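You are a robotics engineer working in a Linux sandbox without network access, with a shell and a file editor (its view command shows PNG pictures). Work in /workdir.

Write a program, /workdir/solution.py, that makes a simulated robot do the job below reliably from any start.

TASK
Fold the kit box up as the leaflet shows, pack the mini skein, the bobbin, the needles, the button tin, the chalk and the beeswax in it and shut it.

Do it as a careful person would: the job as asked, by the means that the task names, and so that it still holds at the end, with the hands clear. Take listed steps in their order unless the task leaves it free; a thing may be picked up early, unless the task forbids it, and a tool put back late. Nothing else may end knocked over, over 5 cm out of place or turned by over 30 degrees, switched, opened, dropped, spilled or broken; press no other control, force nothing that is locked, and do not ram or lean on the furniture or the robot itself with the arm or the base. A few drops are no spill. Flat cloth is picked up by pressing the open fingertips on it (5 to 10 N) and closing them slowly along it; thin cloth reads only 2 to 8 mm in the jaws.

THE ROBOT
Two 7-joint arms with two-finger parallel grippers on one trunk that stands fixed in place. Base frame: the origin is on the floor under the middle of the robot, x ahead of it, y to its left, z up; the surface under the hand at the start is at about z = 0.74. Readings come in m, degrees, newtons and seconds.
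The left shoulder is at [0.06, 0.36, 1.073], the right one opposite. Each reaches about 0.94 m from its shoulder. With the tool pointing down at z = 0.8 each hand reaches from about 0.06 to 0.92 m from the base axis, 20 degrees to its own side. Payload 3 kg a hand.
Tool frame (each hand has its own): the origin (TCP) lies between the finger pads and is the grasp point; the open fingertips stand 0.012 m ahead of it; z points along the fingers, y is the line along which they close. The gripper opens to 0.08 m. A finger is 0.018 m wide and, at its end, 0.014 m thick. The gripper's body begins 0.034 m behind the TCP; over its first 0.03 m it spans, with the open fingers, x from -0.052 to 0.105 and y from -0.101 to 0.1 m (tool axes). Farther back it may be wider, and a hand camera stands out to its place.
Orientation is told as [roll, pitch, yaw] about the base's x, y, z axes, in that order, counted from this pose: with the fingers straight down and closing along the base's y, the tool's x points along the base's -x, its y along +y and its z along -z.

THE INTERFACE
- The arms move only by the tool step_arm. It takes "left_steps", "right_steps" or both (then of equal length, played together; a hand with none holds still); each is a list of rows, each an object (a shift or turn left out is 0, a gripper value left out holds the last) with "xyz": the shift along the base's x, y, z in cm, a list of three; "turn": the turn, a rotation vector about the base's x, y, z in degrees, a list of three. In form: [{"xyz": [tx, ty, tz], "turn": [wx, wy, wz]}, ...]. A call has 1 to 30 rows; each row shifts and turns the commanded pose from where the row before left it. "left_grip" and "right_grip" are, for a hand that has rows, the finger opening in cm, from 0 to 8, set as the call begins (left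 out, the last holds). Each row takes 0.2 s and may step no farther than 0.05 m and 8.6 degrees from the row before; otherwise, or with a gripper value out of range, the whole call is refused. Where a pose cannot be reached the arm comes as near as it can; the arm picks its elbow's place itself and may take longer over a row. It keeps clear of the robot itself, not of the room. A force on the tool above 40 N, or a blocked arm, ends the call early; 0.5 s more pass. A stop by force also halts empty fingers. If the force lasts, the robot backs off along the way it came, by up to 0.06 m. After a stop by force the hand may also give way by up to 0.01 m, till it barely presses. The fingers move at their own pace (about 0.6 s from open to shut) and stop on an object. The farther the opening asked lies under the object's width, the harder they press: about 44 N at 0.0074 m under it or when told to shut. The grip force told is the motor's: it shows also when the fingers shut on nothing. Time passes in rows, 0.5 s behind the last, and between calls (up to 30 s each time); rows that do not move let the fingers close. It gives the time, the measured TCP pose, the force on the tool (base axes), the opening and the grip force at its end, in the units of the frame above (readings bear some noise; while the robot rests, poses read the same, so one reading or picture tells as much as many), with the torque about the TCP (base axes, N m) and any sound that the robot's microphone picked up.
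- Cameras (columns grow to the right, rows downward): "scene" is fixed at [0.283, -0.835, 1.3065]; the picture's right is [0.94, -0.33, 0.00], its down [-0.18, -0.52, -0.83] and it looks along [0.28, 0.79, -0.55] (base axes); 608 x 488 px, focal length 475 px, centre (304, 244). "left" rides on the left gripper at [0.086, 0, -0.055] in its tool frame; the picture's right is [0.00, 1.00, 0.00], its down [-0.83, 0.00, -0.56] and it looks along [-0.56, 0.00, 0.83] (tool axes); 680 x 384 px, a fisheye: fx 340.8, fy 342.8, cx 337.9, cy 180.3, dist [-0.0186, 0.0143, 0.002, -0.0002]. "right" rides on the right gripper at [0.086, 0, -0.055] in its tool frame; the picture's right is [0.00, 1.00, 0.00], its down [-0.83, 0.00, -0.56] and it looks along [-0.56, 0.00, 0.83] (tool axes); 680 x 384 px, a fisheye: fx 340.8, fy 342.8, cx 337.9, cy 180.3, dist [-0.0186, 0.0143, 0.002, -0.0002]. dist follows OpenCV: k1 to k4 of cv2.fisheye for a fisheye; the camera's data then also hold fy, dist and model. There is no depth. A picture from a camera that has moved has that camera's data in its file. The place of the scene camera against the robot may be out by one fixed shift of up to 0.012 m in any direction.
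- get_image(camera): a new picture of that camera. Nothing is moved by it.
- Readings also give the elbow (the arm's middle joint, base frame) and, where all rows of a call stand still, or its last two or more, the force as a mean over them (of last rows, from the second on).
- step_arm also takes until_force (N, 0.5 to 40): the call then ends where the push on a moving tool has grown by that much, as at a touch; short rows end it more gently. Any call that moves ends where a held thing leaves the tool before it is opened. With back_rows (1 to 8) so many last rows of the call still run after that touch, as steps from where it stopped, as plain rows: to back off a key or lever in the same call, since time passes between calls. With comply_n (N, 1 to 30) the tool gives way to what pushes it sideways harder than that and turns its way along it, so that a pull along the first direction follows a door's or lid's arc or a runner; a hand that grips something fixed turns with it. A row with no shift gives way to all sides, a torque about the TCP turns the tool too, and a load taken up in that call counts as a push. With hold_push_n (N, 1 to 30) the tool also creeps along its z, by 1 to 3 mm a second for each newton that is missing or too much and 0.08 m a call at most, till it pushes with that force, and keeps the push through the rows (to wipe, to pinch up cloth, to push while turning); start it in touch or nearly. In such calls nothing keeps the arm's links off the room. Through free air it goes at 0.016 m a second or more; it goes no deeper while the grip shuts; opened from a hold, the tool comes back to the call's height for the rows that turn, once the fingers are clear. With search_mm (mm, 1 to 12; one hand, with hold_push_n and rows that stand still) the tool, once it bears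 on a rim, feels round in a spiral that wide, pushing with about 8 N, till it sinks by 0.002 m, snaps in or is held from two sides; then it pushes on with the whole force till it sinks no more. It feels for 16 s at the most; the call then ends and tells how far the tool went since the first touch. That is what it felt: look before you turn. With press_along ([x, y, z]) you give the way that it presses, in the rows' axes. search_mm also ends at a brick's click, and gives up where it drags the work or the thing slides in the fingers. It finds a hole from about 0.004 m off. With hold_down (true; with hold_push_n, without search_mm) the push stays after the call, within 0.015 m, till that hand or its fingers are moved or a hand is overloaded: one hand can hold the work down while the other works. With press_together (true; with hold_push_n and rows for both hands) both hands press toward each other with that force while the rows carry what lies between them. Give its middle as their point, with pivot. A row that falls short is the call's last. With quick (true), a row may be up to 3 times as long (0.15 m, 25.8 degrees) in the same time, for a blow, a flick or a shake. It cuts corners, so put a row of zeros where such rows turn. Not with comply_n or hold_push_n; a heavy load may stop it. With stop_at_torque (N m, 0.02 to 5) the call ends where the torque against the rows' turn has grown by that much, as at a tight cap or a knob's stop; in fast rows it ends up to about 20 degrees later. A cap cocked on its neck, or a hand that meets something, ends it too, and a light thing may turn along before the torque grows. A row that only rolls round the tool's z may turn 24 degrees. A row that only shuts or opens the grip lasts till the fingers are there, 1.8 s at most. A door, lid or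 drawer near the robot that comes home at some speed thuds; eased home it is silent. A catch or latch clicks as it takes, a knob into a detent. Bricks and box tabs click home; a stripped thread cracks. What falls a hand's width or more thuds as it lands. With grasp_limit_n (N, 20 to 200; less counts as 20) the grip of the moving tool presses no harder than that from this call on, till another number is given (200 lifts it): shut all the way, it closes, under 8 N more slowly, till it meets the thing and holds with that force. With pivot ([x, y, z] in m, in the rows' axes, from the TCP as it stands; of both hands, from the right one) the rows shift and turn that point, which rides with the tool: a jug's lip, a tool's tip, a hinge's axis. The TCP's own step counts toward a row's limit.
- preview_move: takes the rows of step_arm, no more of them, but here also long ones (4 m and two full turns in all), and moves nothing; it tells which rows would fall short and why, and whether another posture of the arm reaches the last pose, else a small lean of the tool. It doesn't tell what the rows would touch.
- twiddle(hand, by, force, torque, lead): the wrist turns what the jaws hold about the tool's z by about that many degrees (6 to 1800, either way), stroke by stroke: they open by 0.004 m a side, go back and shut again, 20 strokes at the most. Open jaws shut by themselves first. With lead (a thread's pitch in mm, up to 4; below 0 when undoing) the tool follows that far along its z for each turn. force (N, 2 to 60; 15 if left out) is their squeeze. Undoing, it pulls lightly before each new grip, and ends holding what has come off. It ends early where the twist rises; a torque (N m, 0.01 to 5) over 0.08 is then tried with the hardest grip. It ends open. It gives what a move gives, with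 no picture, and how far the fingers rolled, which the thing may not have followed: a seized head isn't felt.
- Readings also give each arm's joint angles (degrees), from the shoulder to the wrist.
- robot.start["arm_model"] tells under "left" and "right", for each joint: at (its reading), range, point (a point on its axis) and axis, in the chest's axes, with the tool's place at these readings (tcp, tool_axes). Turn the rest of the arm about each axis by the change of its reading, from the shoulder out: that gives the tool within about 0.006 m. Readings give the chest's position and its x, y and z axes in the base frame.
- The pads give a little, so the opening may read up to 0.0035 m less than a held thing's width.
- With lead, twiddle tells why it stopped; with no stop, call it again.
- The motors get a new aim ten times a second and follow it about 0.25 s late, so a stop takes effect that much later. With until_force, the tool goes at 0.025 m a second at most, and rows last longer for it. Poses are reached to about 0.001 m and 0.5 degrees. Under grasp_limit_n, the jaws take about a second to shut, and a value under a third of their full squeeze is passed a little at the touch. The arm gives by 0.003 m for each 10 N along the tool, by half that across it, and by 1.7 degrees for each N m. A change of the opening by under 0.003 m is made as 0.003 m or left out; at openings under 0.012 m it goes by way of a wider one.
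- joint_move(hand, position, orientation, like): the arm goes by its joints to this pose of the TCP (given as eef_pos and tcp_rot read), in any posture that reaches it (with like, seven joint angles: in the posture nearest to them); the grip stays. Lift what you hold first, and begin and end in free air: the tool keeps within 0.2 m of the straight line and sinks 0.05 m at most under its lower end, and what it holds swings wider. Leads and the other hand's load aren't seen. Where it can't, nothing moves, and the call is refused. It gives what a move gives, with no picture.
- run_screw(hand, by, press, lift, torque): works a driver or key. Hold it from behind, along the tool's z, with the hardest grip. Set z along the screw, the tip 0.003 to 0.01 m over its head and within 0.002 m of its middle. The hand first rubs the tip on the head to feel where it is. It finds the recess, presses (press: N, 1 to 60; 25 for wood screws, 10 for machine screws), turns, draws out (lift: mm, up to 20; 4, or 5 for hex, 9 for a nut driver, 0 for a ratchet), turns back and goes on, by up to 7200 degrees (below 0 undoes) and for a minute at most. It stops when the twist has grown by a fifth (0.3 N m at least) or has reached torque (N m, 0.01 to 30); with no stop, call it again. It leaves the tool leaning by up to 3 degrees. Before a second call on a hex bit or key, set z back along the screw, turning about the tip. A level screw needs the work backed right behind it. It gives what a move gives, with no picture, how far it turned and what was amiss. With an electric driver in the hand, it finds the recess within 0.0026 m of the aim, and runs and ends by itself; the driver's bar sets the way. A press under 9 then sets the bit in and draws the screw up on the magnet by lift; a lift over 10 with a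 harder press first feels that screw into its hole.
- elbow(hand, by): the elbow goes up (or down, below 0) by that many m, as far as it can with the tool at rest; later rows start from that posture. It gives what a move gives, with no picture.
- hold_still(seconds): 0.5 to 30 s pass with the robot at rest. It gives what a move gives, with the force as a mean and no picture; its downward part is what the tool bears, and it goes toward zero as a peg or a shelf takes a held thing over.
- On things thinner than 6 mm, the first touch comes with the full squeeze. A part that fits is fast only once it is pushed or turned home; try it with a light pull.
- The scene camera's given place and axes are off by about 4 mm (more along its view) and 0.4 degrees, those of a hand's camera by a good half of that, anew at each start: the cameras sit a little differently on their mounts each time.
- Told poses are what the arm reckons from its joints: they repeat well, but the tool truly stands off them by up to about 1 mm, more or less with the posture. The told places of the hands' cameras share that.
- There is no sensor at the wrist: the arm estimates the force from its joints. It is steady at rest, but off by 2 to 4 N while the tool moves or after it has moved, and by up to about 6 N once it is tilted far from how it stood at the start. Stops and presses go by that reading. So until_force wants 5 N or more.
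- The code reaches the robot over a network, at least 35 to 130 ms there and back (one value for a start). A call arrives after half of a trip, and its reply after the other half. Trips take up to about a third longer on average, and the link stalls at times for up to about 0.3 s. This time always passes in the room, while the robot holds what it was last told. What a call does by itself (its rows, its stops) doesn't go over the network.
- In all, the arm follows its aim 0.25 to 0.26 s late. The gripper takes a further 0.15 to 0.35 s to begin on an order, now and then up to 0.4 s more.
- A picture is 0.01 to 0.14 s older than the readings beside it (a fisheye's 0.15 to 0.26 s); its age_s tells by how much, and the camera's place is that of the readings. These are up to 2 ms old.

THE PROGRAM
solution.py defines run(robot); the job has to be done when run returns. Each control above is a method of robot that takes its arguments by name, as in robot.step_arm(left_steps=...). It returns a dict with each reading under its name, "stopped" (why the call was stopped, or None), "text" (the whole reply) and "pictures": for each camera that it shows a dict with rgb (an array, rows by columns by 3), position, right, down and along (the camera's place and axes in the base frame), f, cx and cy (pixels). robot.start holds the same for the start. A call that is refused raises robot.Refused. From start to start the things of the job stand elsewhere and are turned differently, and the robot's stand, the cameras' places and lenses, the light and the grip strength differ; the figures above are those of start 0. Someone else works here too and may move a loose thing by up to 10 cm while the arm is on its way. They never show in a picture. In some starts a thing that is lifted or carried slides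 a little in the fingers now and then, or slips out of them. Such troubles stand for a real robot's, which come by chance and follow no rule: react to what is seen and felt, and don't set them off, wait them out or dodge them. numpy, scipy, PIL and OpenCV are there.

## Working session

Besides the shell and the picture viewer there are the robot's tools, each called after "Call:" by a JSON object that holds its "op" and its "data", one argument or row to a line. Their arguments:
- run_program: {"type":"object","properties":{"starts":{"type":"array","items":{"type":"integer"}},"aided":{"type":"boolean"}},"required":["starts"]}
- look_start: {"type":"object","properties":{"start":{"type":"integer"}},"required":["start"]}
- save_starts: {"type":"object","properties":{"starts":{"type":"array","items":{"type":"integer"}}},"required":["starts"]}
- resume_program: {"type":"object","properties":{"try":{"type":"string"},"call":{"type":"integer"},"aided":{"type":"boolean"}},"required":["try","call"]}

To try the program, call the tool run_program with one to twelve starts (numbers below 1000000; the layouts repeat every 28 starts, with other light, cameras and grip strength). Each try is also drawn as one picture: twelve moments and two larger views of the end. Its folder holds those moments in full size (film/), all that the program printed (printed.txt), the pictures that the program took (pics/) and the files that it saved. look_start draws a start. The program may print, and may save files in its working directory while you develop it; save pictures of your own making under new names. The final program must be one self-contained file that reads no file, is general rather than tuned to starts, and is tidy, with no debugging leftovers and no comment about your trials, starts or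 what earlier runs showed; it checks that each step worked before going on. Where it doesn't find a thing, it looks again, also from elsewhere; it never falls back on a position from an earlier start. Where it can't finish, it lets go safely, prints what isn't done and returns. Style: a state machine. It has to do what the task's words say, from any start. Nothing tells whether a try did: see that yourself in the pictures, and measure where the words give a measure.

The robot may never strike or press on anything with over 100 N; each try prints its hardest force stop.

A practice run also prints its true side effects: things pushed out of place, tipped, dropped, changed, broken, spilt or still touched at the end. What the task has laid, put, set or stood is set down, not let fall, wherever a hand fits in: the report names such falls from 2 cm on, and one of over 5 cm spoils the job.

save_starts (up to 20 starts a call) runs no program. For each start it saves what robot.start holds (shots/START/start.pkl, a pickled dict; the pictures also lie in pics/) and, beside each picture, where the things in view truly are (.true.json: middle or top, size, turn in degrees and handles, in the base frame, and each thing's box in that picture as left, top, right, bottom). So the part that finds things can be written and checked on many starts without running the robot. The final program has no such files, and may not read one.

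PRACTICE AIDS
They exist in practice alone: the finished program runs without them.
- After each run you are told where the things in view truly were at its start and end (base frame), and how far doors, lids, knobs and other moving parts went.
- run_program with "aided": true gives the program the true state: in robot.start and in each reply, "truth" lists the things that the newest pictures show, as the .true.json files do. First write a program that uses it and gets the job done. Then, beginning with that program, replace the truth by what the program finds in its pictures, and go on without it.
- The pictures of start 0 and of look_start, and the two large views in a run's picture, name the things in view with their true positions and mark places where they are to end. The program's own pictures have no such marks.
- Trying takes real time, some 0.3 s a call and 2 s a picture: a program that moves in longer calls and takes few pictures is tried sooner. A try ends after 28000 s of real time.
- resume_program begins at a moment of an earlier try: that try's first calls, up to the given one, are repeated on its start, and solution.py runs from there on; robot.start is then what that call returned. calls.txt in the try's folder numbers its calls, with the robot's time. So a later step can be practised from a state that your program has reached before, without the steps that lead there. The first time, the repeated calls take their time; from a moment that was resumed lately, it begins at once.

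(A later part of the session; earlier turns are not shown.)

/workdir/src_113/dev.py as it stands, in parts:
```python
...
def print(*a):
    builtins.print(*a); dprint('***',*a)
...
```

Call:
{"op": "run_program", "data": {
  "starts": [170,172,174,175,177,178,179,180]
}}

```text
start 170: the program ran to its end; ended at 820 s after 434 calls; force stops 0; side effects: none; picture: runs/113_start170/film.png
truly, at the start (base frame, m): kit box middle [0.547, 0.022, 0.741], turned 153.0 degrees; mini skein middle [0.725, 0.389, 0.75], turned -121.0 degrees; kit box inside top [0.546, 0.021, 0.743], turned 153.0 degrees; bobbin middle [0.635, 0.399, 0.75], turned 97.0 degrees; needles middle [0.63, 0.307, 0.748], turned 27.0 degrees; button tin middle [0.43, 0.315, 0.749], turned -47.0 degrees; chalk middle [0.506, 0.438, 0.748], turned 139.0 degrees; beeswax middle [0.372, 0.237, 0.748], turned 62.0 degrees; kit box left side middle [0.661, -0.037, 0.741], turned to 0.0 degrees (shut 90.0, open 0.0); kit box front wall middle [0.608, 0.14, 0.741], turned to -0.0 degrees (shut 90.0, open 0.0); kit box left front ear middle [0.722, 0.081, 0.741], turned to -0.0 degrees (shut 90.0, open 0.0); kit box wall top middle [0.622, 0.167, 0.741], turned to -0.0 degrees (shut 90.0, open 0.0); kit box leaflet middle [0.863, 0.074, 0.873], turned -95.0 degrees; kit box back wall middle [0.485, -0.096, 0.741], turned to -0.0 degrees (shut 90.0, open 0.0); kit box right side middle [0.433, 0.081, 0.741], turned to 0.0 degrees (shut 90.0, open 0.0); kit box inner wall middle [0.636, 0.193, 0.741], turned to 0.0 degrees (shut 90.0, open 0.0)
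truly, at the end (base frame, m): kit box middle [0.501, -0.108, 0.741], turned -180.0 degrees; kit box wall top middle [0.5, -0.004, 0.795], turned to 82.9 degrees (shut 90.0, open 0.0); kit box front wall middle [0.5, -0.001, 0.768], turned to 89.5 degrees (shut 90.0, open 0.0); kit box inner wall middle [0.5, -0.008, 0.769], turned to 96.3 degrees (shut 90.0, open 0.0); kit box lid middle [0.501, -0.115, 0.792], turned to 93.6 degrees (shut 90.0, open 0.0); kit box right lid wing middle [0.406, -0.112, 0.771], turned to 94.6 degrees (shut 90.0, open 0.0); kit box left side middle [0.603, -0.107, 0.768], turned to 89.8 degrees (shut 90.0, open 0.0); kit box right side middle [0.399, -0.108, 0.768], turned to 89.8 degrees (shut 90.0, open 0.0); kit box back wall middle [0.502, -0.215, 0.768], turned to 87.7 degrees (shut 90.0, open 0.0); kit box leaflet middle [0.863, 0.074, 0.873], turned -95.0 degrees
truly, parts that move: kit box left side turns from 90 (shut) to 0 (open) degrees: 0 at the start, 0 to 147.8 on the way, 89.8 at the end; kit box front wall turns from 90 (shut) to 0 (open) degrees: -0 at the start, -0 to 90.8 on the way, 89.5 at the end; kit box left front ear turns from 90 (shut) to 0 (open) degrees: -0 at the start, -27.8 to 161.1 on the way, 89.6 at the end; kit box wall top turns from 90 (shut) to 0 (open) degrees: -0 at the start, -0 to 98.1 on the way, 82.9 at the end; kit box back wall turns from 90 (shut) to 0 (open) degrees: -0 at the start, -0.5 to 90.5 on the way, 87.7 at the end; kit box right side turns from 90 (shut) to 0 (open) degrees: 0 at the start, 0 to 147.4 on the way, 89.8 at the end; kit box inner wall turns from 90 (shut) to 0 (open) degrees: 0 at the start, 0 to 109.2 on the way, 96.3 at the end; kit box right lid wing turns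 from 90 (shut) to 0 (open) degrees: 0 at the start, 0 to 162.2 on the way, 94.6 at the end
Setback while trying to pack the things: stopped in row 2 (left hand): the held thing left the tool; the commanded pose is now the measured one
The box is folded, packed and shut.

start 172: the program ran to its end; ended at 777 s after 412 calls; force stops 0; side effects: none; picture: runs/113_start172/film.png
truly, at the start (base frame, m): kit box middle [0.468, -0.138, 0.741], turned 176.0 degrees; mini skein middle [0.401, 0.396, 0.75], turned 34.0 degrees; kit box inside top [0.468, -0.14, 0.743], turned 176.0 degrees; bobbin middle [0.351, 0.313, 0.75], turned -10.0 degrees; needles middle [0.694, 0.34, 0.748], turned 121.0 degrees; button tin middle [0.436, 0.3, 0.749], turned -157.0 degrees; chalk middle [0.418, 0.217, 0.748], turned -41.0 degrees; beeswax middle [0.568, 0.26, 0.748], turned -134.0 degrees; kit box left front ear middle [0.604, -0.014, 0.741], turned to -0.0 degrees (shut 90.0, open 0.0); kit box left side middle [0.596, -0.146, 0.741], turned to 0.0 degrees (shut 90.0, open 0.0); kit box front wall middle [0.476, -0.005, 0.741], turned to -0.0 degrees (shut 90.0, open 0.0); kit box leaflet middle [0.846, -0.085, 0.873], turned -80.0 degrees; kit box wall top middle [0.478, 0.025, 0.741], turned to -0.0 degrees (shut 90.0, open 0.0); kit box inner wall middle [0.48, 0.054, 0.741], turned to 0.0 degrees (shut 90.0, open 0.0); kit box left back ear middle [0.587, -0.278, 0.741], turned to 0.0 degrees (shut 90.0, open 0.0); kit box right front ear middle [0.348, 0.002, 0.741], turned to -0.0 degrees (shut 90.0, open 0.0)
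truly, at the end (base frame, m): kit box wall top middle [0.499, -0.01, 0.795], turned to 81.8 degrees (shut 90.0, open 0.0); kit box front wall middle [0.499, -0.007, 0.768], turned to 89.5 degrees (shut 90.0, open 0.0); kit box inner wall middle [0.499, -0.014, 0.769], turned to 97.4 degrees (shut 90.0, open 0.0); kit box lid middle [0.499, -0.121, 0.791], turned to 94.1 degrees (shut 90.0, open 0.0); kit box right lid wing middle [0.404, -0.118, 0.77], turned to 95.0 degrees (shut 90.0, open 0.0); kit box right side middle [0.397, -0.114, 0.768], turned to 89.6 degrees (shut 90.0, open 0.0); kit box left side middle [0.601, -0.114, 0.768], turned to 89.9 degrees (shut 90.0, open 0.0); kit box back wall middle [0.499, -0.222, 0.768], turned to 87.7 degrees (shut 90.0, open 0.0); kit box leaflet middle [0.846, -0.085, 0.873], turned -80.0 degrees
truly, parts that move: kit box left front ear turns from 90 (shut) to 0 (open) degrees: -0 at the start, -27.8 to 159.2 on the way, 89.6 at the end; kit box left side turns from 90 (shut) to 0 (open) degrees: 0 at the start, 0 to 147.8 on the way, 89.9 at the end; kit box front wall turns from 90 (shut) to 0 (open) degrees: -0 at the start, -0.6 to 90.8 on the way, 89.5 at the end; kit box wall top turns from 90 (shut) to 0 (open) degrees: -0 at the start, -0.1 to 98.1 on the way, 81.8 at the end; kit box inner wall turns from 90 (shut) to 0 (open) degrees: 0 at the start, 0 to 109.1 on the way, 97.4 at the end; kit box left back ear turns from 90 (shut) to 0 (open) degrees: 0 at the start, -27.8 to 158.9 on the way, 89.5 at the end; kit box right front ear turns from 90 (shut) to 0 (open) degrees: -0 at the start, -26.6 to 161 on the way, 89.6 at the end; kit box right side turns from 90 (shut) to 0 (open) degrees: -0 at the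 start, -0 to 147.3 on the way, 89.6 at the end
Setback while trying to pack the things: the thing is not squarely in the jaws
Setback while trying to pack the things: the button tin is not where it was
The box is folded, packed and shut.

start 174: the program ran to its end; ended at 752 s after 400 calls; force stops 1, the hardest at 40 N; side effects: none; picture: runs/113_start174/film.png
truly, at the start (base frame, m): kit box middle [0.549, -0.043, 0.741], turned 169.0 degrees; mini skein middle [0.634, 0.226, 0.75], turned -168.0 degrees; kit box inside top [0.549, -0.045, 0.743], turned 169.0 degrees; bobbin middle [0.36, 0.14, 0.75], turned -126.0 degrees; needles middle [0.544, 0.37, 0.748], turned -16.0 degrees; button tin middle [0.454, 0.266, 0.749], turned -20.0 degrees; chalk middle [0.631, 0.32, 0.748], turned -161.0 degrees; beeswax middle [0.705, 0.213, 0.748], turned -157.0 degrees; kit box left side middle [0.675, -0.068, 0.741], turned to 0.0 degrees (shut 90.0, open 0.0); kit box front wall middle [0.575, 0.088, 0.741], turned to -0.0 degrees (shut 90.0, open 0.0); kit box wall top middle [0.58, 0.117, 0.741], turned to -0.0 degrees (shut 90.0, open 0.0); kit box right side middle [0.423, -0.018, 0.741], turned to 0.0 degrees (shut 90.0, open 0.0); kit box left front ear middle [0.7, 0.063, 0.741], turned to -0.0 degrees (shut 90.0, open 0.0); kit box back wall middle [0.524, -0.174, 0.741], turned to -0.0 degrees (shut 90.0, open 0.0); kit box inner wall middle [0.586, 0.146, 0.741], turned to 0.0 degrees (shut 90.0, open 0.0); kit box leaflet middle [0.849, -0.059, 0.873], turned -90.0 degrees
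truly, at the end (base frame, m): kit box wall top middle [0.501, -0.023, 0.795], turned to 81.2 degrees (shut 90.0, open 0.0); kit box front wall middle [0.501, -0.02, 0.768], turned to 89.5 degrees (shut 90.0, open 0.0); kit box inner wall middle [0.501, -0.027, 0.769], turned to 97.9 degrees (shut 90.0, open 0.0); kit box lid middle [0.501, -0.133, 0.792], turned to 93.5 degrees (shut 90.0, open 0.0); kit box right lid wing middle [0.406, -0.13, 0.771], turned to 95.4 degrees (shut 90.0, open 0.0); kit box right side middle [0.4, -0.126, 0.768], turned to 89.7 degrees (shut 90.0, open 0.0); kit box left side middle [0.603, -0.126, 0.768], turned to 89.8 degrees (shut 90.0, open 0.0); kit box back wall middle [0.501, -0.234, 0.768], turned to 87.7 degrees (shut 90.0, open 0.0); kit box leaflet middle [0.849, -0.059, 0.873], turned -90.0 degrees
truly, parts that move: kit box left side turns from 90 (shut) to 0 (open) degrees: 0 at the start, 0 to 147.2 on the way, 89.8 at the end; kit box front wall turns from 90 (shut) to 0 (open) degrees: -0 at the start, -0 to 90.8 on the way, 89.5 at the end; kit box wall top turns from 90 (shut) to 0 (open) degrees: -0 at the start, -0 to 98.1 on the way, 81.2 at the end; kit box right side turns from 90 (shut) to 0 (open) degrees: 0 at the start, 0 to 147.2 on the way, 89.7 at the end; kit box left front ear turns from 90 (shut) to 0 (open) degrees: -0 at the start, -27.1 to 159.1 on the way, 89.6 at the end; kit box back wall turns from 90 (shut) to 0 (open) degrees: -0 at the start, -0.1 to 90.5 on the way, 87.7 at the end; kit box inner wall turns from 90 (shut) to 0 (open) degrees: 0 at the start, 0 to 108.7 on the way, 97.9 at the end; kit box right back ear turns from 90 (shut) to 0 (open) degrees: 0 at the start, -27 to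 157.7 on the way, 89.5 at the end
Setback while trying to fold the side walls up: stopped in row 19 (left hand): the force on the tool passed its limit at 40 N (the readings are from after the stop); the commanded pose is now the measured one
The box is folded, packed and shut.

start 175: the program ran to its end; ended at 767 s after 389 calls; force stops 0; side effects: none; picture: runs/113_start175/film.png
truly, at the start (base frame, m): kit box middle [0.564, -0.015, 0.741], turned 165.0 degrees; mini skein middle [0.628, 0.507, 0.75], turned -4.0 degrees; kit box inside top [0.564, -0.016, 0.743], turned 165.0 degrees; bobbin middle [0.54, 0.314, 0.75], turned 39.0 degrees; needles middle [0.428, 0.253, 0.748], turned -70.0 degrees; button tin middle [0.502, 0.397, 0.749], turned -159.0 degrees; chalk middle [0.407, 0.427, 0.748], turned 164.0 degrees; beeswax middle [0.726, 0.347, 0.748], turned -23.0 degrees; kit box right side middle [0.44, 0.018, 0.741], turned to 0.0 degrees (shut 90.0, open 0.0); kit box back wall middle [0.53, -0.143, 0.741], turned to -0.0 degrees (shut 90.0, open 0.0); kit box front wall middle [0.598, 0.114, 0.741], turned to -0.0 degrees (shut 90.0, open 0.0); kit box left side middle [0.688, -0.047, 0.741], turned to 0.0 degrees (shut 90.0, open 0.0); kit box wall top middle [0.605, 0.143, 0.741], turned to -0.0 degrees (shut 90.0, open 0.0); kit box right back ear middle [0.407, -0.11, 0.741], turned to 0.0 degrees (shut 90.0, open 0.0); kit box right front ear middle [0.474, 0.146, 0.741], turned to -0.0 degrees (shut 90.0, open 0.0); kit box inner wall middle [0.613, 0.172, 0.741], turned to 0.0 degrees (shut 90.0, open 0.0)
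truly, at the end (base frame, m): kit box wall top middle [0.501, -0.005, 0.795], turned to 82.3 degrees (shut 90.0, open 0.0); kit box front wall middle [0.501, -0.002, 0.768], turned to 89.5 degrees (shut 90.0, open 0.0); kit box inner wall middle [0.501, -0.009, 0.769], turned to 96.9 degrees (shut 90.0, open 0.0); kit box lid middle [0.501, -0.116, 0.792], turned to 93.7 degrees (shut 90.0, open 0.0); kit box right lid wing middle [0.406, -0.113, 0.771], turned to 96.0 degrees (shut 90.0, open 0.0); kit box right side middle [0.399, -0.109, 0.768], turned to 89.8 degrees (shut 90.0, open 0.0); kit box left side middle [0.603, -0.109, 0.768], turned to 89.8 degrees (shut 90.0, open 0.0); kit box back wall middle [0.501, -0.216, 0.768], turned to 87.7 degrees (shut 90.0, open 0.0); kit box leaflet middle [0.873, -0.063, 0.873], turned -82.0 degrees; drilled block middle [0.495, -0.835, 0.752], turned -90.0 degrees; headboard middle [0.645, -0.837, 0.802], turned -90.0 degrees
truly, parts that move: kit box right side turns from 90 (shut) to 0 (open) degrees: 0 at the start, -0.1 to 147.3 on the way, 89.8 at the end; kit box back wall turns from 90 (shut) to 0 (open) degrees: -0 at the start, -0.5 to 90.5 on the way, 87.7 at the end; kit box front wall turns from 90 (shut) to 0 (open) degrees: -0 at the start, -0 to 90.8 on the way, 89.5 at the end; kit box left side turns from 90 (shut) to 0 (open) degrees: 0 at the start, 0 to 147.7 on the way, 89.8 at the end; kit box wall top turns from 90 (shut) to 0 (open) degrees: -0 at the start, -0 to 97.8 on the way, 82.3 at the end; kit box right back ear turns from 90 (shut) to 0 (open) degrees: 0 at the start, -26.9 to 159.5 on the way, 89.6 at the end; kit box right front ear turns from 90 (shut) to 0 (open) degrees: -0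 at the start, -26.5 to 158.3 on the way, 89.6 at the end; kit box inner wall turns from 90 (shut) to 0 (open) degrees: 0 at the start, 0 to 109.5 on the way, 96.9 at the end
The box is folded, packed and shut.

start 177: the program ran to its end; ended at 859 s after 439 calls; force stops 1, the hardest at 40 N; side effects: none; picture: runs/113_start177/film.png
truly, at the start (base frame, m): kit box middle [0.522, 0.031, 0.741], turned 172.0 degrees; mini skein middle [0.523, 0.395, 0.75], turned 13.0 degrees; kit box inside top [0.522, 0.029, 0.743], turned 172.0 degrees; bobbin middle [0.643, 0.49, 0.75], turned 137.0 degrees; needles middle [0.531, 0.5, 0.748], turned 135.0 degrees; button tin middle [0.707, 0.324, 0.749], turned -119.0 degrees; chalk middle [0.415, 0.302, 0.748], turned -115.0 degrees; beeswax middle [0.604, 0.315, 0.748], turned 62.0 degrees; kit box right side middle [0.395, 0.048, 0.741], turned to 0.0 degrees (shut 90.0, open 0.0); kit box front wall middle [0.54, 0.163, 0.741], turned to -0.0 degrees (shut 90.0, open 0.0); kit box right front ear middle [0.413, 0.179, 0.741], turned to -0.0 degrees (shut 90.0, open 0.0); kit box wall top middle [0.544, 0.193, 0.741], turned to -0.0 degrees (shut 90.0, open 0.0); kit box back wall middle [0.504, -0.101, 0.741], turned to -0.0 degrees (shut 90.0, open 0.0); kit box left side middle [0.649, 0.014, 0.741], turned to 0.0 degrees (shut 90.0, open 0.0); kit box right back ear middle [0.378, -0.083, 0.741], turned to 0.0 degrees (shut 90.0, open 0.0); kit box inner wall middle [0.548, 0.222, 0.741], turned to 0.0 degrees (shut 90.0, open 0.0)
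truly, at the end (base frame, m): kit box wall top middle [0.501, -0.008, 0.795], turned to 81.8 degrees (shut 90.0, open 0.0); kit box front wall middle [0.501, -0.005, 0.768], turned to 89.5 degrees (shut 90.0, open 0.0); kit box inner wall middle [0.501, -0.012, 0.769], turned to 97.4 degrees (shut 90.0, open 0.0); kit box lid middle [0.5, -0.119, 0.792], turned to 93.6 degrees (shut 90.0, open 0.0); kit box right lid wing middle [0.405, -0.115, 0.771], turned to 95.3 degrees (shut 90.0, open 0.0); kit box right side middle [0.399, -0.111, 0.768], turned to 89.5 degrees (shut 90.0, open 0.0); kit box left side middle [0.602, -0.112, 0.768], turned to 89.9 degrees (shut 90.0, open 0.0); kit box back wall middle [0.5, -0.219, 0.768], turned to 87.7 degrees (shut 90.0, open 0.0); kit box leaflet middle [0.861, -0.055, 0.873], turned -100.0 degrees
truly, parts that move: kit box right side turns from 90 (shut) to 0 (open) degrees: 0 at the start, 0 to 147.3 on the way, 89.5 at the end; kit box front wall turns from 90 (shut) to 0 (open) degrees: -0 at the start, -0 to 90.8 on the way, 89.5 at the end; kit box right front ear turns from 90 (shut) to 0 (open) degrees: -0 at the start, -26.8 to 160.7 on the way, 89.6 at the end; kit box wall top turns from 90 (shut) to 0 (open) degrees: -0 at the start, -0.1 to 98.1 on the way, 81.8 at the end; kit box back wall turns from 90 (shut) to 0 (open) degrees: -0 at the start, -0.5 to 90.5 on the way, 87.7 at the end; kit box left side turns from 90 (shut) to 0 (open) degrees: 0 at the start, 0 to 147.9 on the way, 89.9 at the end; kit box right back ear turns from 90 (shut) to 0 (open) degrees: 0 at the start, -27.2 to 160.4 on the way, 89.5 at the end; kit box inner wall turns from 90 (shut) to 0 (open) degrees: 0 at the start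, 0 to 109.4 on the way, 97.4 at the end
Setback while trying to fold the side walls up: stopped in row 21 (left hand): the force on the tool passed its limit at 40 N (the readings are from after the stop); the commanded pose is now the measured one
Setback while trying to pack the things: stopped in row 2 (left hand): the held thing left the tool; the commanded pose is now the measured one
The box is folded, packed and shut.

start 178: the program ran to its end; ended at 744 s after 384 calls; force stops 0; side effects: none; picture: runs/113_start178/film.png
truly, at the start (base frame, m): kit box middle [0.525, -0.114, 0.741], turned 166.0 degrees; mini skein middle [0.465, 0.385, 0.75], turned 120.0 degrees; kit box inside top [0.524, -0.116, 0.743], turned 166.0 degrees; bobbin middle [0.71, 0.31, 0.75], turned 123.0 degrees; needles middle [0.596, 0.283, 0.748], turned 62.0 degrees; button tin middle [0.502, 0.259, 0.749], turned -169.0 degrees; chalk middle [0.751, 0.188, 0.748], turned 110.0 degrees; beeswax middle [0.464, 0.142, 0.748], turned -92.0 degrees; kit box right side middle [0.4, -0.084, 0.741], turned to 0.0 degrees (shut 90.0, open 0.0); kit box front wall middle [0.556, 0.015, 0.741], turned to -0.0 degrees (shut 90.0, open 0.0); kit box right front ear middle [0.431, 0.045, 0.741], turned to -0.0 degrees (shut 90.0, open 0.0); kit box wall top middle [0.563, 0.044, 0.741], turned to -0.0 degrees (shut 90.0, open 0.0); kit box inner wall middle [0.57, 0.073, 0.741], turned to 0.0 degrees (shut 90.0, open 0.0); kit box left side middle [0.649, -0.144, 0.741], turned to 0.0 degrees (shut 90.0, open 0.0); kit box back wall middle [0.493, -0.244, 0.741], turned to -0.0 degrees (shut 90.0, open 0.0); kit box right back ear middle [0.369, -0.213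, 0.741], turned to 0.0 degrees (shut 90.0, open 0.0)
truly, at the end (base frame, m): kit box wall top middle [0.516, -0.025, 0.795], turned to 81.1 degrees (shut 90.0, open 0.0); kit box front wall middle [0.516, -0.022, 0.768], turned to 89.5 degrees (shut 90.0, open 0.0); kit box inner wall middle [0.516, -0.029, 0.769], turned to 98.1 degrees (shut 90.0, open 0.0); kit box lid middle [0.517, -0.136, 0.791], turned to 94.0 degrees (shut 90.0, open 0.0); kit box right lid wing middle [0.422, -0.133, 0.77], turned to 96.6 degrees (shut 90.0, open 0.0); kit box right side middle [0.415, -0.129, 0.768], turned to 89.8 degrees (shut 90.0, open 0.0); kit box left side middle [0.618, -0.129, 0.768], turned to 89.6 degrees (shut 90.0, open 0.0); kit box back wall middle [0.517, -0.236, 0.768], turned to 87.8 degrees (shut 90.0, open 0.0); kit box leaflet middle [0.934, -0.047, 0.873], turned -81.0 degrees
truly, parts that move: kit box right side turns from 90 (shut) to 0 (open) degrees: 0 at the start, 0 to 147.9 on the way, 89.8 at the end; kit box front wall turns from 90 (shut) to 0 (open) degrees: -0 at the start, -0 to 90.8 on the way, 89.5 at the end; kit box right front ear turns from 90 (shut) to 0 (open) degrees: -0 at the start, -27.9 to 160.9 on the way, 89.6 at the end; kit box wall top turns from 90 (shut) to 0 (open) degrees: -0 at the start, -0 to 98.1 on the way, 81.1 at the end; kit box inner wall turns from 90 (shut) to 0 (open) degrees: 0 at the start, 0 to 109.4 on the way, 98.1 at the end; kit box left side turns from 90 (shut) to 0 (open) degrees: 0 at the start, 0 to 146.6 on the way, 89.6 at the end; kit box back wall turns from 90 (shut) to 0 (open) degrees: -0 at the start, -0.3 to 90.5 on the way, 87.8 at the end; kit box right back ear turns from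 90 (shut) to 0 (open) degrees: 0 at the start, -27.9 to 155.2 on the way, 89.5 at the end
The box is folded, packed and shut.

start 179: the program ran to its end; ended at 776 s after 418 calls; force stops 1, the hardest at 40 N; side effects: none; picture: runs/113_start179/film.png
truly, at the start (base frame, m): kit box middle [0.656, -0.079, 0.741], turned 163.0 degrees; mini skein middle [0.557, 0.268, 0.75], turned -167.0 degrees; kit box inside top [0.655, -0.081, 0.743], turned 163.0 degrees; bobbin middle [0.7, 0.392, 0.75], turned -2.0 degrees; needles middle [0.645, 0.273, 0.748], turned -94.0 degrees; button tin middle [0.509, 0.159, 0.749], turned -23.0 degrees; chalk middle [0.614, 0.365, 0.748], turned 30.0 degrees; beeswax middle [0.657, 0.179, 0.748], turned 66.0 degrees; kit box right side middle [0.533, -0.042, 0.741], turned to 0.0 degrees (shut 90.0, open 0.0); kit box right back ear middle [0.494, -0.169, 0.741], turned to 0.0 degrees (shut 90.0, open 0.0); kit box back wall middle [0.617, -0.207, 0.741], turned to -0.0 degrees (shut 90.0, open 0.0); kit box right front ear middle [0.572, 0.085, 0.741], turned to -0.0 degrees (shut 90.0, open 0.0); kit box front wall middle [0.695, 0.048, 0.741], turned to -0.0 degrees (shut 90.0, open 0.0); kit box right lid wing middle [0.465, -0.298, 0.741], turned to 0.0 degrees (shut 90.0, open 0.0); kit box wall top middle [0.703, 0.077, 0.741], turned to -0.0 degrees (shut 90.0, open 0.0); kit box lid middle [0.579, -0.329, 0.741], turned to 0.0 degrees (shut 90.0, open 0.0)
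truly, at the end (base frame, m): kit box wall top middle [0.517, -0.012, 0.795], turned to 81.8 degrees (shut 90.0, open 0.0); kit box front wall middle [0.517, -0.008, 0.768], turned to 89.5 degrees (shut 90.0, open 0.0); kit box inner wall middle [0.517, -0.015, 0.769], turned to 97.4 degrees (shut 90.0, open 0.0); kit box lid middle [0.517, -0.122, 0.792], turned to 93.7 degrees (shut 90.0, open 0.0); kit box right lid wing middle [0.423, -0.119, 0.771], turned to 96.0 degrees (shut 90.0, open 0.0); kit box left side middle [0.619, -0.115, 0.768], turned to 89.7 degrees (shut 90.0, open 0.0); kit box right side middle [0.416, -0.115, 0.768], turned to 89.7 degrees (shut 90.0, open 0.0); kit box back wall middle [0.518, -0.223, 0.768], turned to 87.7 degrees (shut 90.0, open 0.0)
truly, parts that move: kit box right side turns from 90 (shut) to 0 (open) degrees: 0 at the start, 0 to 148 on the way, 89.7 at the end; kit box right back ear turns from 90 (shut) to 0 (open) degrees: 0 at the start, -27.9 to 158.6 on the way, 89.5 at the end; kit box back wall turns from 90 (shut) to 0 (open) degrees: -0 at the start, -0.4 to 90.5 on the way, 87.7 at the end; kit box right front ear turns from 90 (shut) to 0 (open) degrees: -0 at the start, -27.8 to 157.7 on the way, 89.6 at the end; kit box front wall turns from 90 (shut) to 0 (open) degrees: -0 at the start, -0.1 to 90.8 on the way, 89.5 at the end; kit box right lid wing turns from 90 (shut) to 0 (open) degrees: 0 at the start, 0 to 165.2 on the way, 96 at the end; kit box wall top turns from 90 (shut) to 0 (open) degrees: -0 at the start, -0 to 98.1 on the way, 81.8 at the end; kit box lid turns from 90 (shut) to 0 (open) degrees: 0 at the start, -2.1 to 93.7 on the way, 93.7 at the end
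Setback while trying to fold the side walls up: stopped in row 21 (left hand): the force on the tool passed its limit at 40 N (the readings are from after the stop); the commanded pose is now the measured one
The box is folded, packed and shut.

start 180: the program ran to its end; ended at 622 s after 303 calls; force stops 1, the hardest at 40 N; side effects: none; picture: runs/113_start180/film.png
truly, at the start (base frame, m): kit box middle [0.486, -0.038, 0.741], turned 178.0 degrees; mini skein middle [0.305, 0.254, 0.75], turned -19.0 degrees; kit box inside top [0.486, -0.04, 0.743], turned 178.0 degrees; bobbin middle [0.593, 0.265, 0.75], turned 10.0 degrees; needles middle [0.473, 0.249, 0.748], turned -179.0 degrees; button tin middle [0.401, 0.323, 0.749], turned -37.0 degrees; chalk middle [0.465, 0.413, 0.748], turned -27.0 degrees; beeswax middle [0.627, 0.35, 0.748], turned -91.0 degrees; kit box leaflet middle [0.797, -0.09, 0.873], turned -88.0 degrees; kit box left side middle [0.614, -0.042, 0.741], turned to 0.0 degrees (shut 90.0, open 0.0); kit box left front ear middle [0.618, 0.09, 0.741], turned to -0.0 degrees (shut 90.0, open 0.0); kit box left back ear middle [0.609, -0.175, 0.741], turned to 0.0 degrees (shut 90.0, open 0.0); kit box front wall middle [0.49, 0.095, 0.741], turned to -0.0 degrees (shut 90.0, open 0.0); kit box back wall middle [0.481, -0.171, 0.741], turned to -0.0 degrees (shut 90.0, open 0.0); kit box wall top middle [0.491, 0.125, 0.741], turned to -0.0 degrees (shut 90.0, open 0.0); kit box inner wall middle [0.492, 0.155, 0.741], turned to 0.0 degrees (shut 90.0, open 0.0)
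truly, at the end (base frame, m): kit box middle [0.5, -0.101, 0.742], turned -180.0 degrees; mini skein middle [0.305, 0.254, 0.75], turned -19.0 degrees; kit box inside top [0.5, -0.103, 0.743], turned -180.0 degrees; bobbin middle [0.593, 0.265, 0.75], turned 10.0 degrees; needles middle [0.473, 0.249, 0.748], turned -179.0 degrees; button tin middle [0.401, 0.323, 0.749], turned -37.0 degrees; chalk middle [0.465, 0.413, 0.748], turned -27.0 degrees; beeswax middle [0.627, 0.35, 0.748], turned -91.0 degrees; kit box wall top middle [0.5, 0.002, 0.795], turned to 88.5 degrees (shut 90.0, open 0.0); kit box front wall middle [0.499, 0.006, 0.768], turned to 89.5 degrees (shut 90.0, open 0.0); kit box inner wall middle [0.5, -0.002, 0.769], turned to 90.8 degrees (shut 90.0, open 0.0); kit box lid flap middle [0.501, -0.486, 0.742], turned to 0.1 degrees (shut 90.0, open 0.0); kit box lid middle [0.501, -0.363, 0.741], turned to 0.0 degrees (shut 90.0, open 0.0); kit box right lid wing middle [0.383, -0.367, 0.742], turned to 0.3 degrees (shut 90.0, open 0.0); kit box left lid wing middle [0.619, -0.366, 0.742], turned to 0.2 degrees (shut 90.0, open 0.0); kit box left side middle [0.602, -0.101, 0.768], turned to 89.7 degrees (shut 90.0, open 0.0)
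truly, parts that move: kit box left side turns from 90 (shut) to 0 (open) degrees: 0 at the start, 0 to 147.1 on the way, 89.7 at the end; kit box left front ear turns from 90 (shut) to 0 (open) degrees: -0 at the start, -26.8 to 159.4 on the way, 89.6 at the end; kit box left back ear turns from 90 (shut) to 0 (open) degrees: 0 at the start, -27.2 to 0 on the way, -12 at the end; kit box front wall turns from 90 (shut) to 0 (open) degrees: -0 at the start, -0 to 90.8 on the way, 89.5 at the end; kit box back wall turns from 90 (shut) to 0 (open) degrees: -0 at the start, -0.6 to 0.6 on the way, -0 at the end; kit box wall top turns from 90 (shut) to 0 (open) degrees: -0 at the start, -0 to 97.9 on the way, 88.5 at the end; kit box inner wall turns from 90 (shut) to 0 (open) degrees: 0 at the start, 0 to 110.1 on the way, 90.8 at the end; kit box right front ear turns from 90 (shut) to 0 (open) degrees: -0 at the start, -27.8 to 159 on the way, 89.6 at the end
Setback while trying to fold the front wall and lock its tabs: stopped in row 10 (left hand): the force on the tool passed its limit at 40 N (the readings are from after the stop); the commanded pose is now the measured one
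Setback while trying to fold the front wall and lock its tabs: the tabs did not click
Setback while trying to fold the front wall and lock its tabs: the tabs did not click
Setback while trying to fold the front wall and lock its tabs: the tabs did not click
Setback while trying to fold the front wall and lock its tabs: the tabs did not click
Setback while trying to fold the front wall and lock its tabs: the tabs did not click
Not done: fold the front wall and lock its tabs; fold the back ears in; fold the back wall and the lid's flap; fold the lid's wings; pack the things; shut the lid
```

```bash
cd /workdir; ls runs/113_start180 runs/113_start180/pics | head -60; sed -n 100,175p runs/113_start180/calls.txt | cut -c1-260
```

```text
runs/113_start180:
calls.txt
film
film.png
pics
printed.txt
solution.py

runs/113_start180/pics:
000_left.json
000_left.png
000_right.json
000_right.png
000_scene.json
000_scene.png
006_left.json
006_left.png
007_right.json
007_right.png
012_left.json
012_left.png
013_right.json
013_right.png
015_left.json
015_left.png
016_right.json
016_right.png
027_left.json
027_left.png
028_right.json
028_right.png
030_left.json
030_left.png
031_right.json
031_right.png
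063_left.json
063_left.png
064_right.json
064_right.png
092_left.json
092_left.png
093_right.json
093_right.png
095_left.json
095_left.png
096_right.json
096_right.png
131_left.json
131_left.png
132_right.json
132_right.png
134_left.json
134_left.png
135_right.json
135_right.png
171_left.json
171_left.png
172_right.json
172_right.png
208_left.json
100 194.2 s step_arm
101 195.3 s step_arm
102 196.7 s joint_move
103 198.4 s joint_move
104 200.0 s step_arm
105 200.0 s get_image
106 200.1 s get_image
107 201.4 s step_arm
108 201.7 s get_image
109 201.8 s get_image
110 204.1 s joint_move
111 205.0 s step_arm
112 205.8 s step_arm
113 207.6 s step_arm
114 208.5 s step_arm
115 210.4 s joint_move
116 211.6 s step_arm
117 213.6 s step_arm
118 215.7 s step_arm
119 217.5 s step_arm
120 221.3 s step_arm
121 223.9 s hold_still
122 227.3 s step_arm
123 232.5 s step_arm
124 239.0 s step_arm
125 239.8 s step_arm
126 246.4 s step_arm
127 247.6 s step_arm
128 249.9 s step_arm
129 251.1 s step_arm
130 253.8 s step_arm
131 255.8 s step_arm
132 258.0 s step_arm
133 259.9 s step_arm
134 261.9 s step_arm
135 262.9 s step_arm
136 265.7 s joint_move
137 267.7 s joint_move
138 269.2 s step_arm
139 270.2 s step_arm
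140 270.3 s get_image
141 270.4 s get_image
142 272.6 s joint_move
143 273.7 s step_arm
144 274.6 s step_arm
145 276.4 s step_arm
146 278.2 s joint_move
147 279.4 s step_arm
148 285.0 s step_arm
149 291.5 s step_arm
150 293.1 s step_arm
151 295.5 s step_arm
152 296.6 s step_arm
153 299.2 s step_arm
154 302.2 s step_arm
155 303.5 s step_arm
156 304.7 s step_arm
157 307.3 s step_arm
158 312.6 s step_arm
159 314.0 s step_arm
160 315.2 s step_arm
161 317.8 s step_arm
162 323.1 s step_arm
163 324.5 s step_arm
164 326.5 s step_arm
165 328.6 s step_arm
166 330.6 s step_arm
167 332.6 s step_arm
168 333.5 s step_arm
169 336.3 s joint_move
170 338.2 s joint_move
171 339.6 s step_arm
172 340.5 s step_arm
173 340.6 s get_image
174 340.7 s get_image
175 342.8 s joint_move
```

View /workdir/runs/113_start180/film.png

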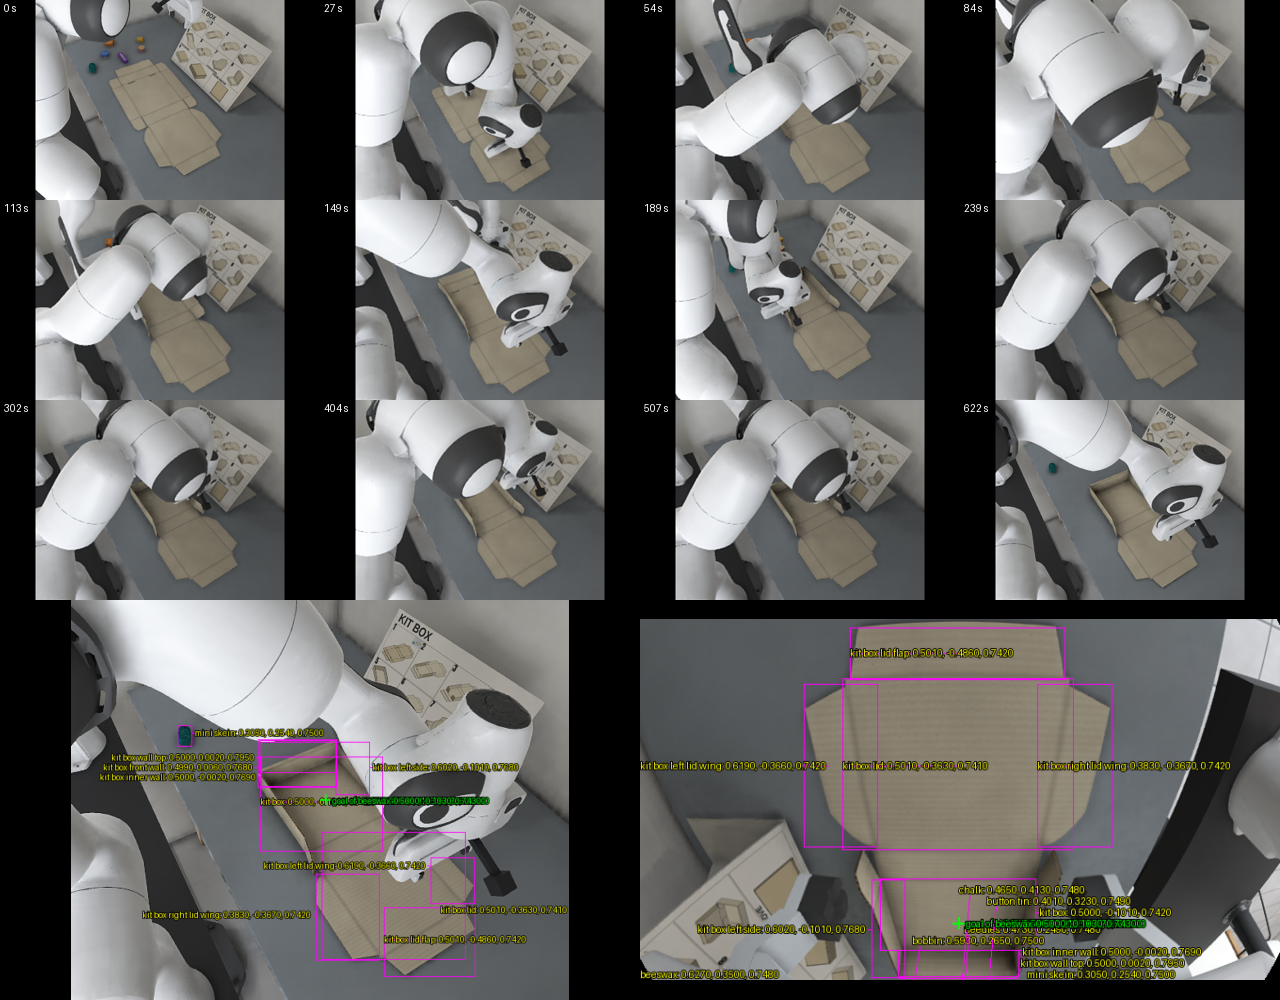

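```bash
cd /workdir; for r in 105_start120 105_start131 105_start133; do echo "## $r"; grep -n "squeeze\|lift_edge\|latch_fron" runs/$r/log.txt | cut -c1-200; done; cat > solution.py <<'E'
def run(robot):
    print(robot.start["text"])
E
```

```text
## 105_start120
31:45s #31 squeeze L -114,0,4 F-17,3,7 s5 R 161,-1,4 F19,0,4 s-28 | -0,-1 y-0 
32:46s #32 squeeze L -114,-0,4 F-24,4,8 s5 R 161,-2,4 F24,0,2 s-27 | 1,-1 y-1 
33:51s #33 lift_edge L -90,-1,40 F-15,1,17 s18 | -0,-2 y-1 RS=59
34:55s #34 lift_edge L -167,-0,5 F1,-0,-1 s-1 R 162,0,4 F-1,-0,6 s-29 | -2,-1 y-1 RS=26
55:102s #55 squeeze R 113,-2,4 F22,0,4 s-38 L -112,-1,2 F-23,3,8 s8 | -0,-2 y-1 RS=92
56:107s #56 lift_edge R 92,-1,39 F14,-2,12 s-26 | 2,-2 y-1 LS=57 RS=93
57:111s #57 lift_edge R 167,-1,6 F-1,1,2 s-23 L -110,-0,2 F-0,2,5 s8 | 4,-1 y-1 LS=25 RS=89
126:252s #128 latch_fron L 55,103,13 F1,-1,-0 w13.9g0 s-11 | -0,1 y0 IW=102 WT=77
127:255s #129 latch_fron L 55,103,11 F-7,7,25 w9.3g20 s-11 [heard: click, click] | -0,-0 y0 IW=100 WT=80 BW=-1
128:256s #130 latch_fron L 55,104,12 F0,1,-2 w9.3g19 s-11 | -0,1 y0 BW=0
200:386s #204 squeeze L -102,-260,4 F-20,2,7 s15 R 150,-261,4 F27,2,6 s-47 | -1,1 y-0 RW=1
201:391s #205 lift_edge L -84,-262,32 F-14,2,10 s27 | -3,-0 y-0 t2 RW=59 LID=0 LW=1
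202:395s #206 lift_edge L -155,-259,6 F0,1,-0 s5 R 150,-260,4 F0,-0,6 s-48 | -0,2 y-0 RW=27 LID=-2
220:436s #224 squeeze R 99,-262,4 F25,1,7 s-60 L -109,-261,2 F-22,3,5 s9 | -2,-1 y0 RW=99
221:441s #225 lift_edge R 82,-261,32 F15,-1,11 s-57 | -1,-1 y0 BW=0 RW=102 LID=0 LW=58
222:445s #226 lift_edge R 154,-260,6 F0,0,1 s-49 L -107,-260,2 F0,-1,4 s9 | 0,0 y0 BW=2 RW=96 LID=-2 LW=27
## 105_start131
40:63s #41 squeeze L -113,-2,3 F-22,1,6 s6 R 162,-2,5 F22,0,2 s-31 | 0,-2 y-0 
41:68s #42 lift_edge L -90,-3,39 F-14,2,10 s13 | -1,-2 y-0 RS=60
42:72s #43 lift_edge L -167,-0,5 F0,1,-2 s-6 R 163,0,4 F-4,0,3 s-31 | -0,0 y-0 RS=27
63:118s #64 squeeze R 113,-4,4 F25,1,-1 s-39 L -112,-4,1 F-24,1,6 s-1 | -1,-3 y-0 RS=92
64:123s #65 lift_edge R 92,-1,40 F13,-2,11 s-34 | 3,-1 y-0 RS=93 LS=59
65:127s #66 lift_edge R 167,1,6 F1,-1,0 s-27 L -109,-1,2 F0,-1,5 s-2 | 4,-0 y-0 RS=90 LS=27
134:265s #137 latch_fron L 55,103,13 F-1,-1,0 w14.1g0 s-10 | -0,1 y0 WT=70 IW=108
135:268s #138 latch_fron L 56,103,11 F-8,6,22 w9.2g17 s-10 [heard: click, click] | -0,0 y0 WT=80 IW=100
136:269s #139 latch_fron L 55,103,11 F0,1,-0 w9.2g17 s-10 | -0,0 y0 
208:398s #213 squeeze L -102,-262,2 F-23,3,5 s12 R 149,-262,5 F25,-0,3 s-53 | -3,1 y0 RW=1
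209:402s #214 lift_edge L -83,-263,32 F-12,0,8 s21 | -3,2 y0 RW=61
210:406s #215 lift_edge L -155,-261,6 F-2,0,-1 s-1 R 150,-260,4 F0,-0,2 s-53 | 0,4 y0 LID=2 RW=28
228:445s #233 squeeze R 99,-263,4 F26,-1,4 s-61 L -109,-262,1 F-23,1,6 s-3 | -0,0 y-1 LID=0 RW=98 LW=2
229:451s #234 lift_edge R 91,-261,22 F16,-0,5 s-4 [right hand out of reach, approached as far as the arm can: row 18 (row 18: the arm would meet the other arm; short by 0.003 m and 0.0 degrees)] | -0,
## 105_start133
58:87s #59 squeeze L -114,-0,3 F-22,1,9 s7 R 162,-2,4 F21,-0,1 s-29 | 1,0 y-0 
59:88s #60 squeeze L -114,-1,3 F-25,1,10 s6 R 161,-3,4 F23,-0,-0 s-29 | 1,-1 y-0 
60:93s #61 lift_edge L -91,-2,40 F-15,-0,13 s13 | -1,-1 y-0 RS=58
61:98s #62 lift_edge L -166,-0,5 F1,1,0 s-5 R 162,-0,3 F-3,-1,2 s-29 | -3,-0 y1 RS=27
82:145s #83 squeeze R 113,-3,3 F23,-3,1 s-38 L -112,-3,1 F-22,1,5 s1 | -1,-1 y-0 RS=92
83:150s #84 lift_edge R 93,-1,39 F14,-4,11 s-26 | 2,-1 y-0 LS=58
84:154s #85 lift_edge R 167,-0,6 F-1,-1,0 s-22 L -111,-0,1 F2,-1,4 s1 | 3,0 y-0 RS=88 LS=26
153:297s #156 latch_fron L 55,103,14 F1,-0,1 w14.0g0 s-11 | 0,1 y0 WT=77 IW=102
154:300s #157 latch_fron L 55,103,12 F-8,8,27 w9.4g30 s-11 | 0,-0 y0 WT=80 IW=101
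155:302s #158 latch_fron L 56,103,12 F-7,6,25 w9.0g30 s-10 [heard: click, click] | 1,-1 y0 IW=100
156:304s #159 latch_fron L 55,104,12 F2,2,0 w9.4g30 s-10 | 0,-0 y0 
228:438s #233 squeeze L -101,-260,3 F-22,3,5 s13 R 149,-262,4 F22,-3,2 s-51 | -0,1 y0 t1 RW=1 LID=-1
229:440s #234 squeeze L -101,-260,3 F-24,3,4 s13 R 149,-262,4 F22,-3,2 s-51 | -0,1 y0 t1 
230:444s #235 lift_edge L -82,-263,33 F-13,0,11 s23 | -3,-0 y0 t1 BW=1 RW=62 LID=0
231:449s #236 lift_edge L -155,-259,5 F1,-0,1 s1 R 150,-260,3 F-0,-0,6 s-52 | -0,2 y0 BW=2 RW=29 LID=-2 LW=-1
249:488s #254 squeeze R 100,-263,3 F24,-1,1 s-61 L -108,-262,2 F-23,2,7 s5 | -0,0 y-0 RW=103
250:493s #255 lift_edge R 81,-261,32 F14,-5,9 s-56 | 1,0 y-0 RW=106 LW=58
251:497s #256 lift_edge R 154,-261,6 F-0,-3,0 s-48 L -106,-260,1 F2,0,3 s4 | 2,1 y-0 RW=96 LW=26
```

Call:
{"op": "resume_program", "data": {
  "try": "113_start180",
  "call": 130
}}

```text
start 180: the program ran to its end; ended at 254 s after 0 calls; force stops 1, the hardest at 40 N; side effects: kit front is still touched; kit inner is still touched; kit left side is still touched; kit roll is still touched; picture: runs/114_start180/film.png
truly, at the start (base frame, m): kit box middle [0.486, -0.038, 0.741], turned 178.0 degrees; mini skein middle [0.305, 0.254, 0.75], turned -19.0 degrees; kit box inside top [0.486, -0.04, 0.743], turned 178.0 degrees; bobbin middle [0.593, 0.265, 0.75], turned 10.0 degrees; needles middle [0.473, 0.249, 0.748], turned -179.0 degrees; button tin middle [0.401, 0.323, 0.749], turned -37.0 degrees; chalk middle [0.465, 0.413, 0.748], turned -27.0 degrees; beeswax middle [0.627, 0.35, 0.748], turned -91.0 degrees; kit box leaflet middle [0.797, -0.09, 0.873], turned -88.0 degrees; kit box left side middle [0.614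, -0.042, 0.741], turned to 0.0 degrees (shut 90.0, open 0.0); kit box left front ear middle [0.618, 0.09, 0.741], turned to -0.0 degrees (shut 90.0, open 0.0); kit box left back ear middle [0.609, -0.175, 0.741], turned to 0.0 degrees (shut 90.0, open 0.0); kit box front wall middle [0.49, 0.095, 0.741], turned to -0.0 degrees (shut 90.0, open 0.0); kit box back wall middle [0.481, -0.171, 0.741], turned to -0.0 degrees (shut 90.0, open 0.0); kit box wall top middle [0.491, 0.125, 0.741], turned to -0.0 degrees (shut 90.0, open 0.0); kit box inner wall middle [0.492, 0.155, 0.741], turned to 0.0 degrees (shut 90.0, open 0.0)
truly, at the end (base frame, m): kit box middle [0.5, -0.1, 0.742], turned 180.0 degrees; mini skein middle [0.305, 0.254, 0.75], turned -19.0 degrees; kit box inside top [0.5, -0.102, 0.743], turned 180.0 degrees; bobbin middle [0.593, 0.265, 0.75], turned 10.0 degrees; needles middle [0.473, 0.249, 0.748], turned -179.0 degrees; button tin middle [0.401, 0.323, 0.749], turned -37.0 degrees; chalk middle [0.465, 0.413, 0.748], turned -27.0 degrees; beeswax middle [0.627, 0.35, 0.748], turned -91.0 degrees; kit box left front ear middle [0.572, 0.003, 0.768], turned to 89.6 degrees (shut 90.0, open 0.0); kit box front wall middle [0.5, 0.006, 0.768], turned to 89.9 degrees (shut 90.0, open 0.0); kit box inner wall middle [0.5, 0.0, 0.77], turned to 100.0 degrees (shut 90.0, open 0.0); kit box left back ear middle [0.607, -0.232, 0.768], turned to -12.2 degrees (shut 90.0, open 0.0); kit box wall top middle [0.5, 0.003, 0.795], turned to 80.5 degrees (shut 90.0, open 0.0); kit box left side middle [0.601, -0.1, 0.768], turned to 90.2 degrees (shut 90.0, open 0.0); kit box back wall middle [0.5, -0.234, 0.742], turned to -0.2 degrees (shut 90.0, open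 0.0); kit box right front ear middle [0.427, 0.003, 0.768], turned to 89.6 degrees (shut 90.0, open 0.0)
truly, parts that move: kit box left side turns from 90 (shut) to 0 (open) degrees: 0 at the start, 0 to 147.1 on the way, 90.2 at the end; kit box left front ear turns from 90 (shut) to 0 (open) degrees: -0 at the start, -26.8 to 159.4 on the way, 89.6 at the end; kit box left back ear turns from 90 (shut) to 0 (open) degrees: 0 at the start, -27.2 to 0 on the way, -12.2 at the end; kit box front wall turns from 90 (shut) to 0 (open) degrees: -0 at the start, -0 to 90.8 on the way, 89.9 at the end; kit box back wall turns from 90 (shut) to 0 (open) degrees: -0 at the start, -0.2 to 0.6 on the way, -0.2 at the end; kit box wall top turns from 90 (shut) to 0 (open) degrees: -0 at the start, -0 to 97.9 on the way, 80.5 at the end; kit box inner wall turns from 90 (shut) to 0 (open) degrees: 0 at the start, 0 to 110.1 on the way, 100 at the end; kit box right front ear turns from 90 (shut) to 0 (open) degrees: -0 at the start, -27.8 to 159 on the way, 89.6 at the end
t: 253.8
left_eef_pos: [0.5558, 0.0029, 0.7628]
left_tcp_rot: [0.1, -0.4, 0.0]
left_ft_force: [-0.6, 0.1, 0.4]
left_mean force: [-7.92, 7.1, 25.14]
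left_wrist_torque: [-0.01, -0.13, -0.02]
left_gripper_width: 0.0094
left_gripper_force: 19.8
left_joint angles: [52.4, 40.9, -16.0, 111.2, 20.1, 30.3, 22.6]
left_elbow: [0.241, 0.163, 1.2599]
right_eef_pos: [0.6013, -0.1733, 0.7772]
right_tcp_rot: [-0.2, -11.9, 90.0]
right_ft_force: [0.5, 0.5, -1.4]
right_mean force: [0.91, -2.15, -0.09]
right_wrist_torque: [0.0, -0.17, -0.09]
right_gripper_width: 0.0026
right_gripper_force: 38.8
right_joint angles: [-12.4, 37.2, 27.6, 123.0, -12.8, 21.3, -68.3]
right_elbow: [0.3119, -0.3759, 1.2811]
left joints allow a turn about the tool's z of: [280.0, -110.0]
chest position: [0.0001, 0.0001, 1.0729]
chest axes: [[1.0, 0.0, -0.0001], [0.0, 1.0, -0.0001], [0.0001, 0.0001, 1.0]]
heard: click, click
stops so far: 1, the hardest at 40 N
stopped in row 10 (left hand): the force on the tool passed its limit at 40 N (the readings are from after the stop); the commanded pose is now the measured one
```

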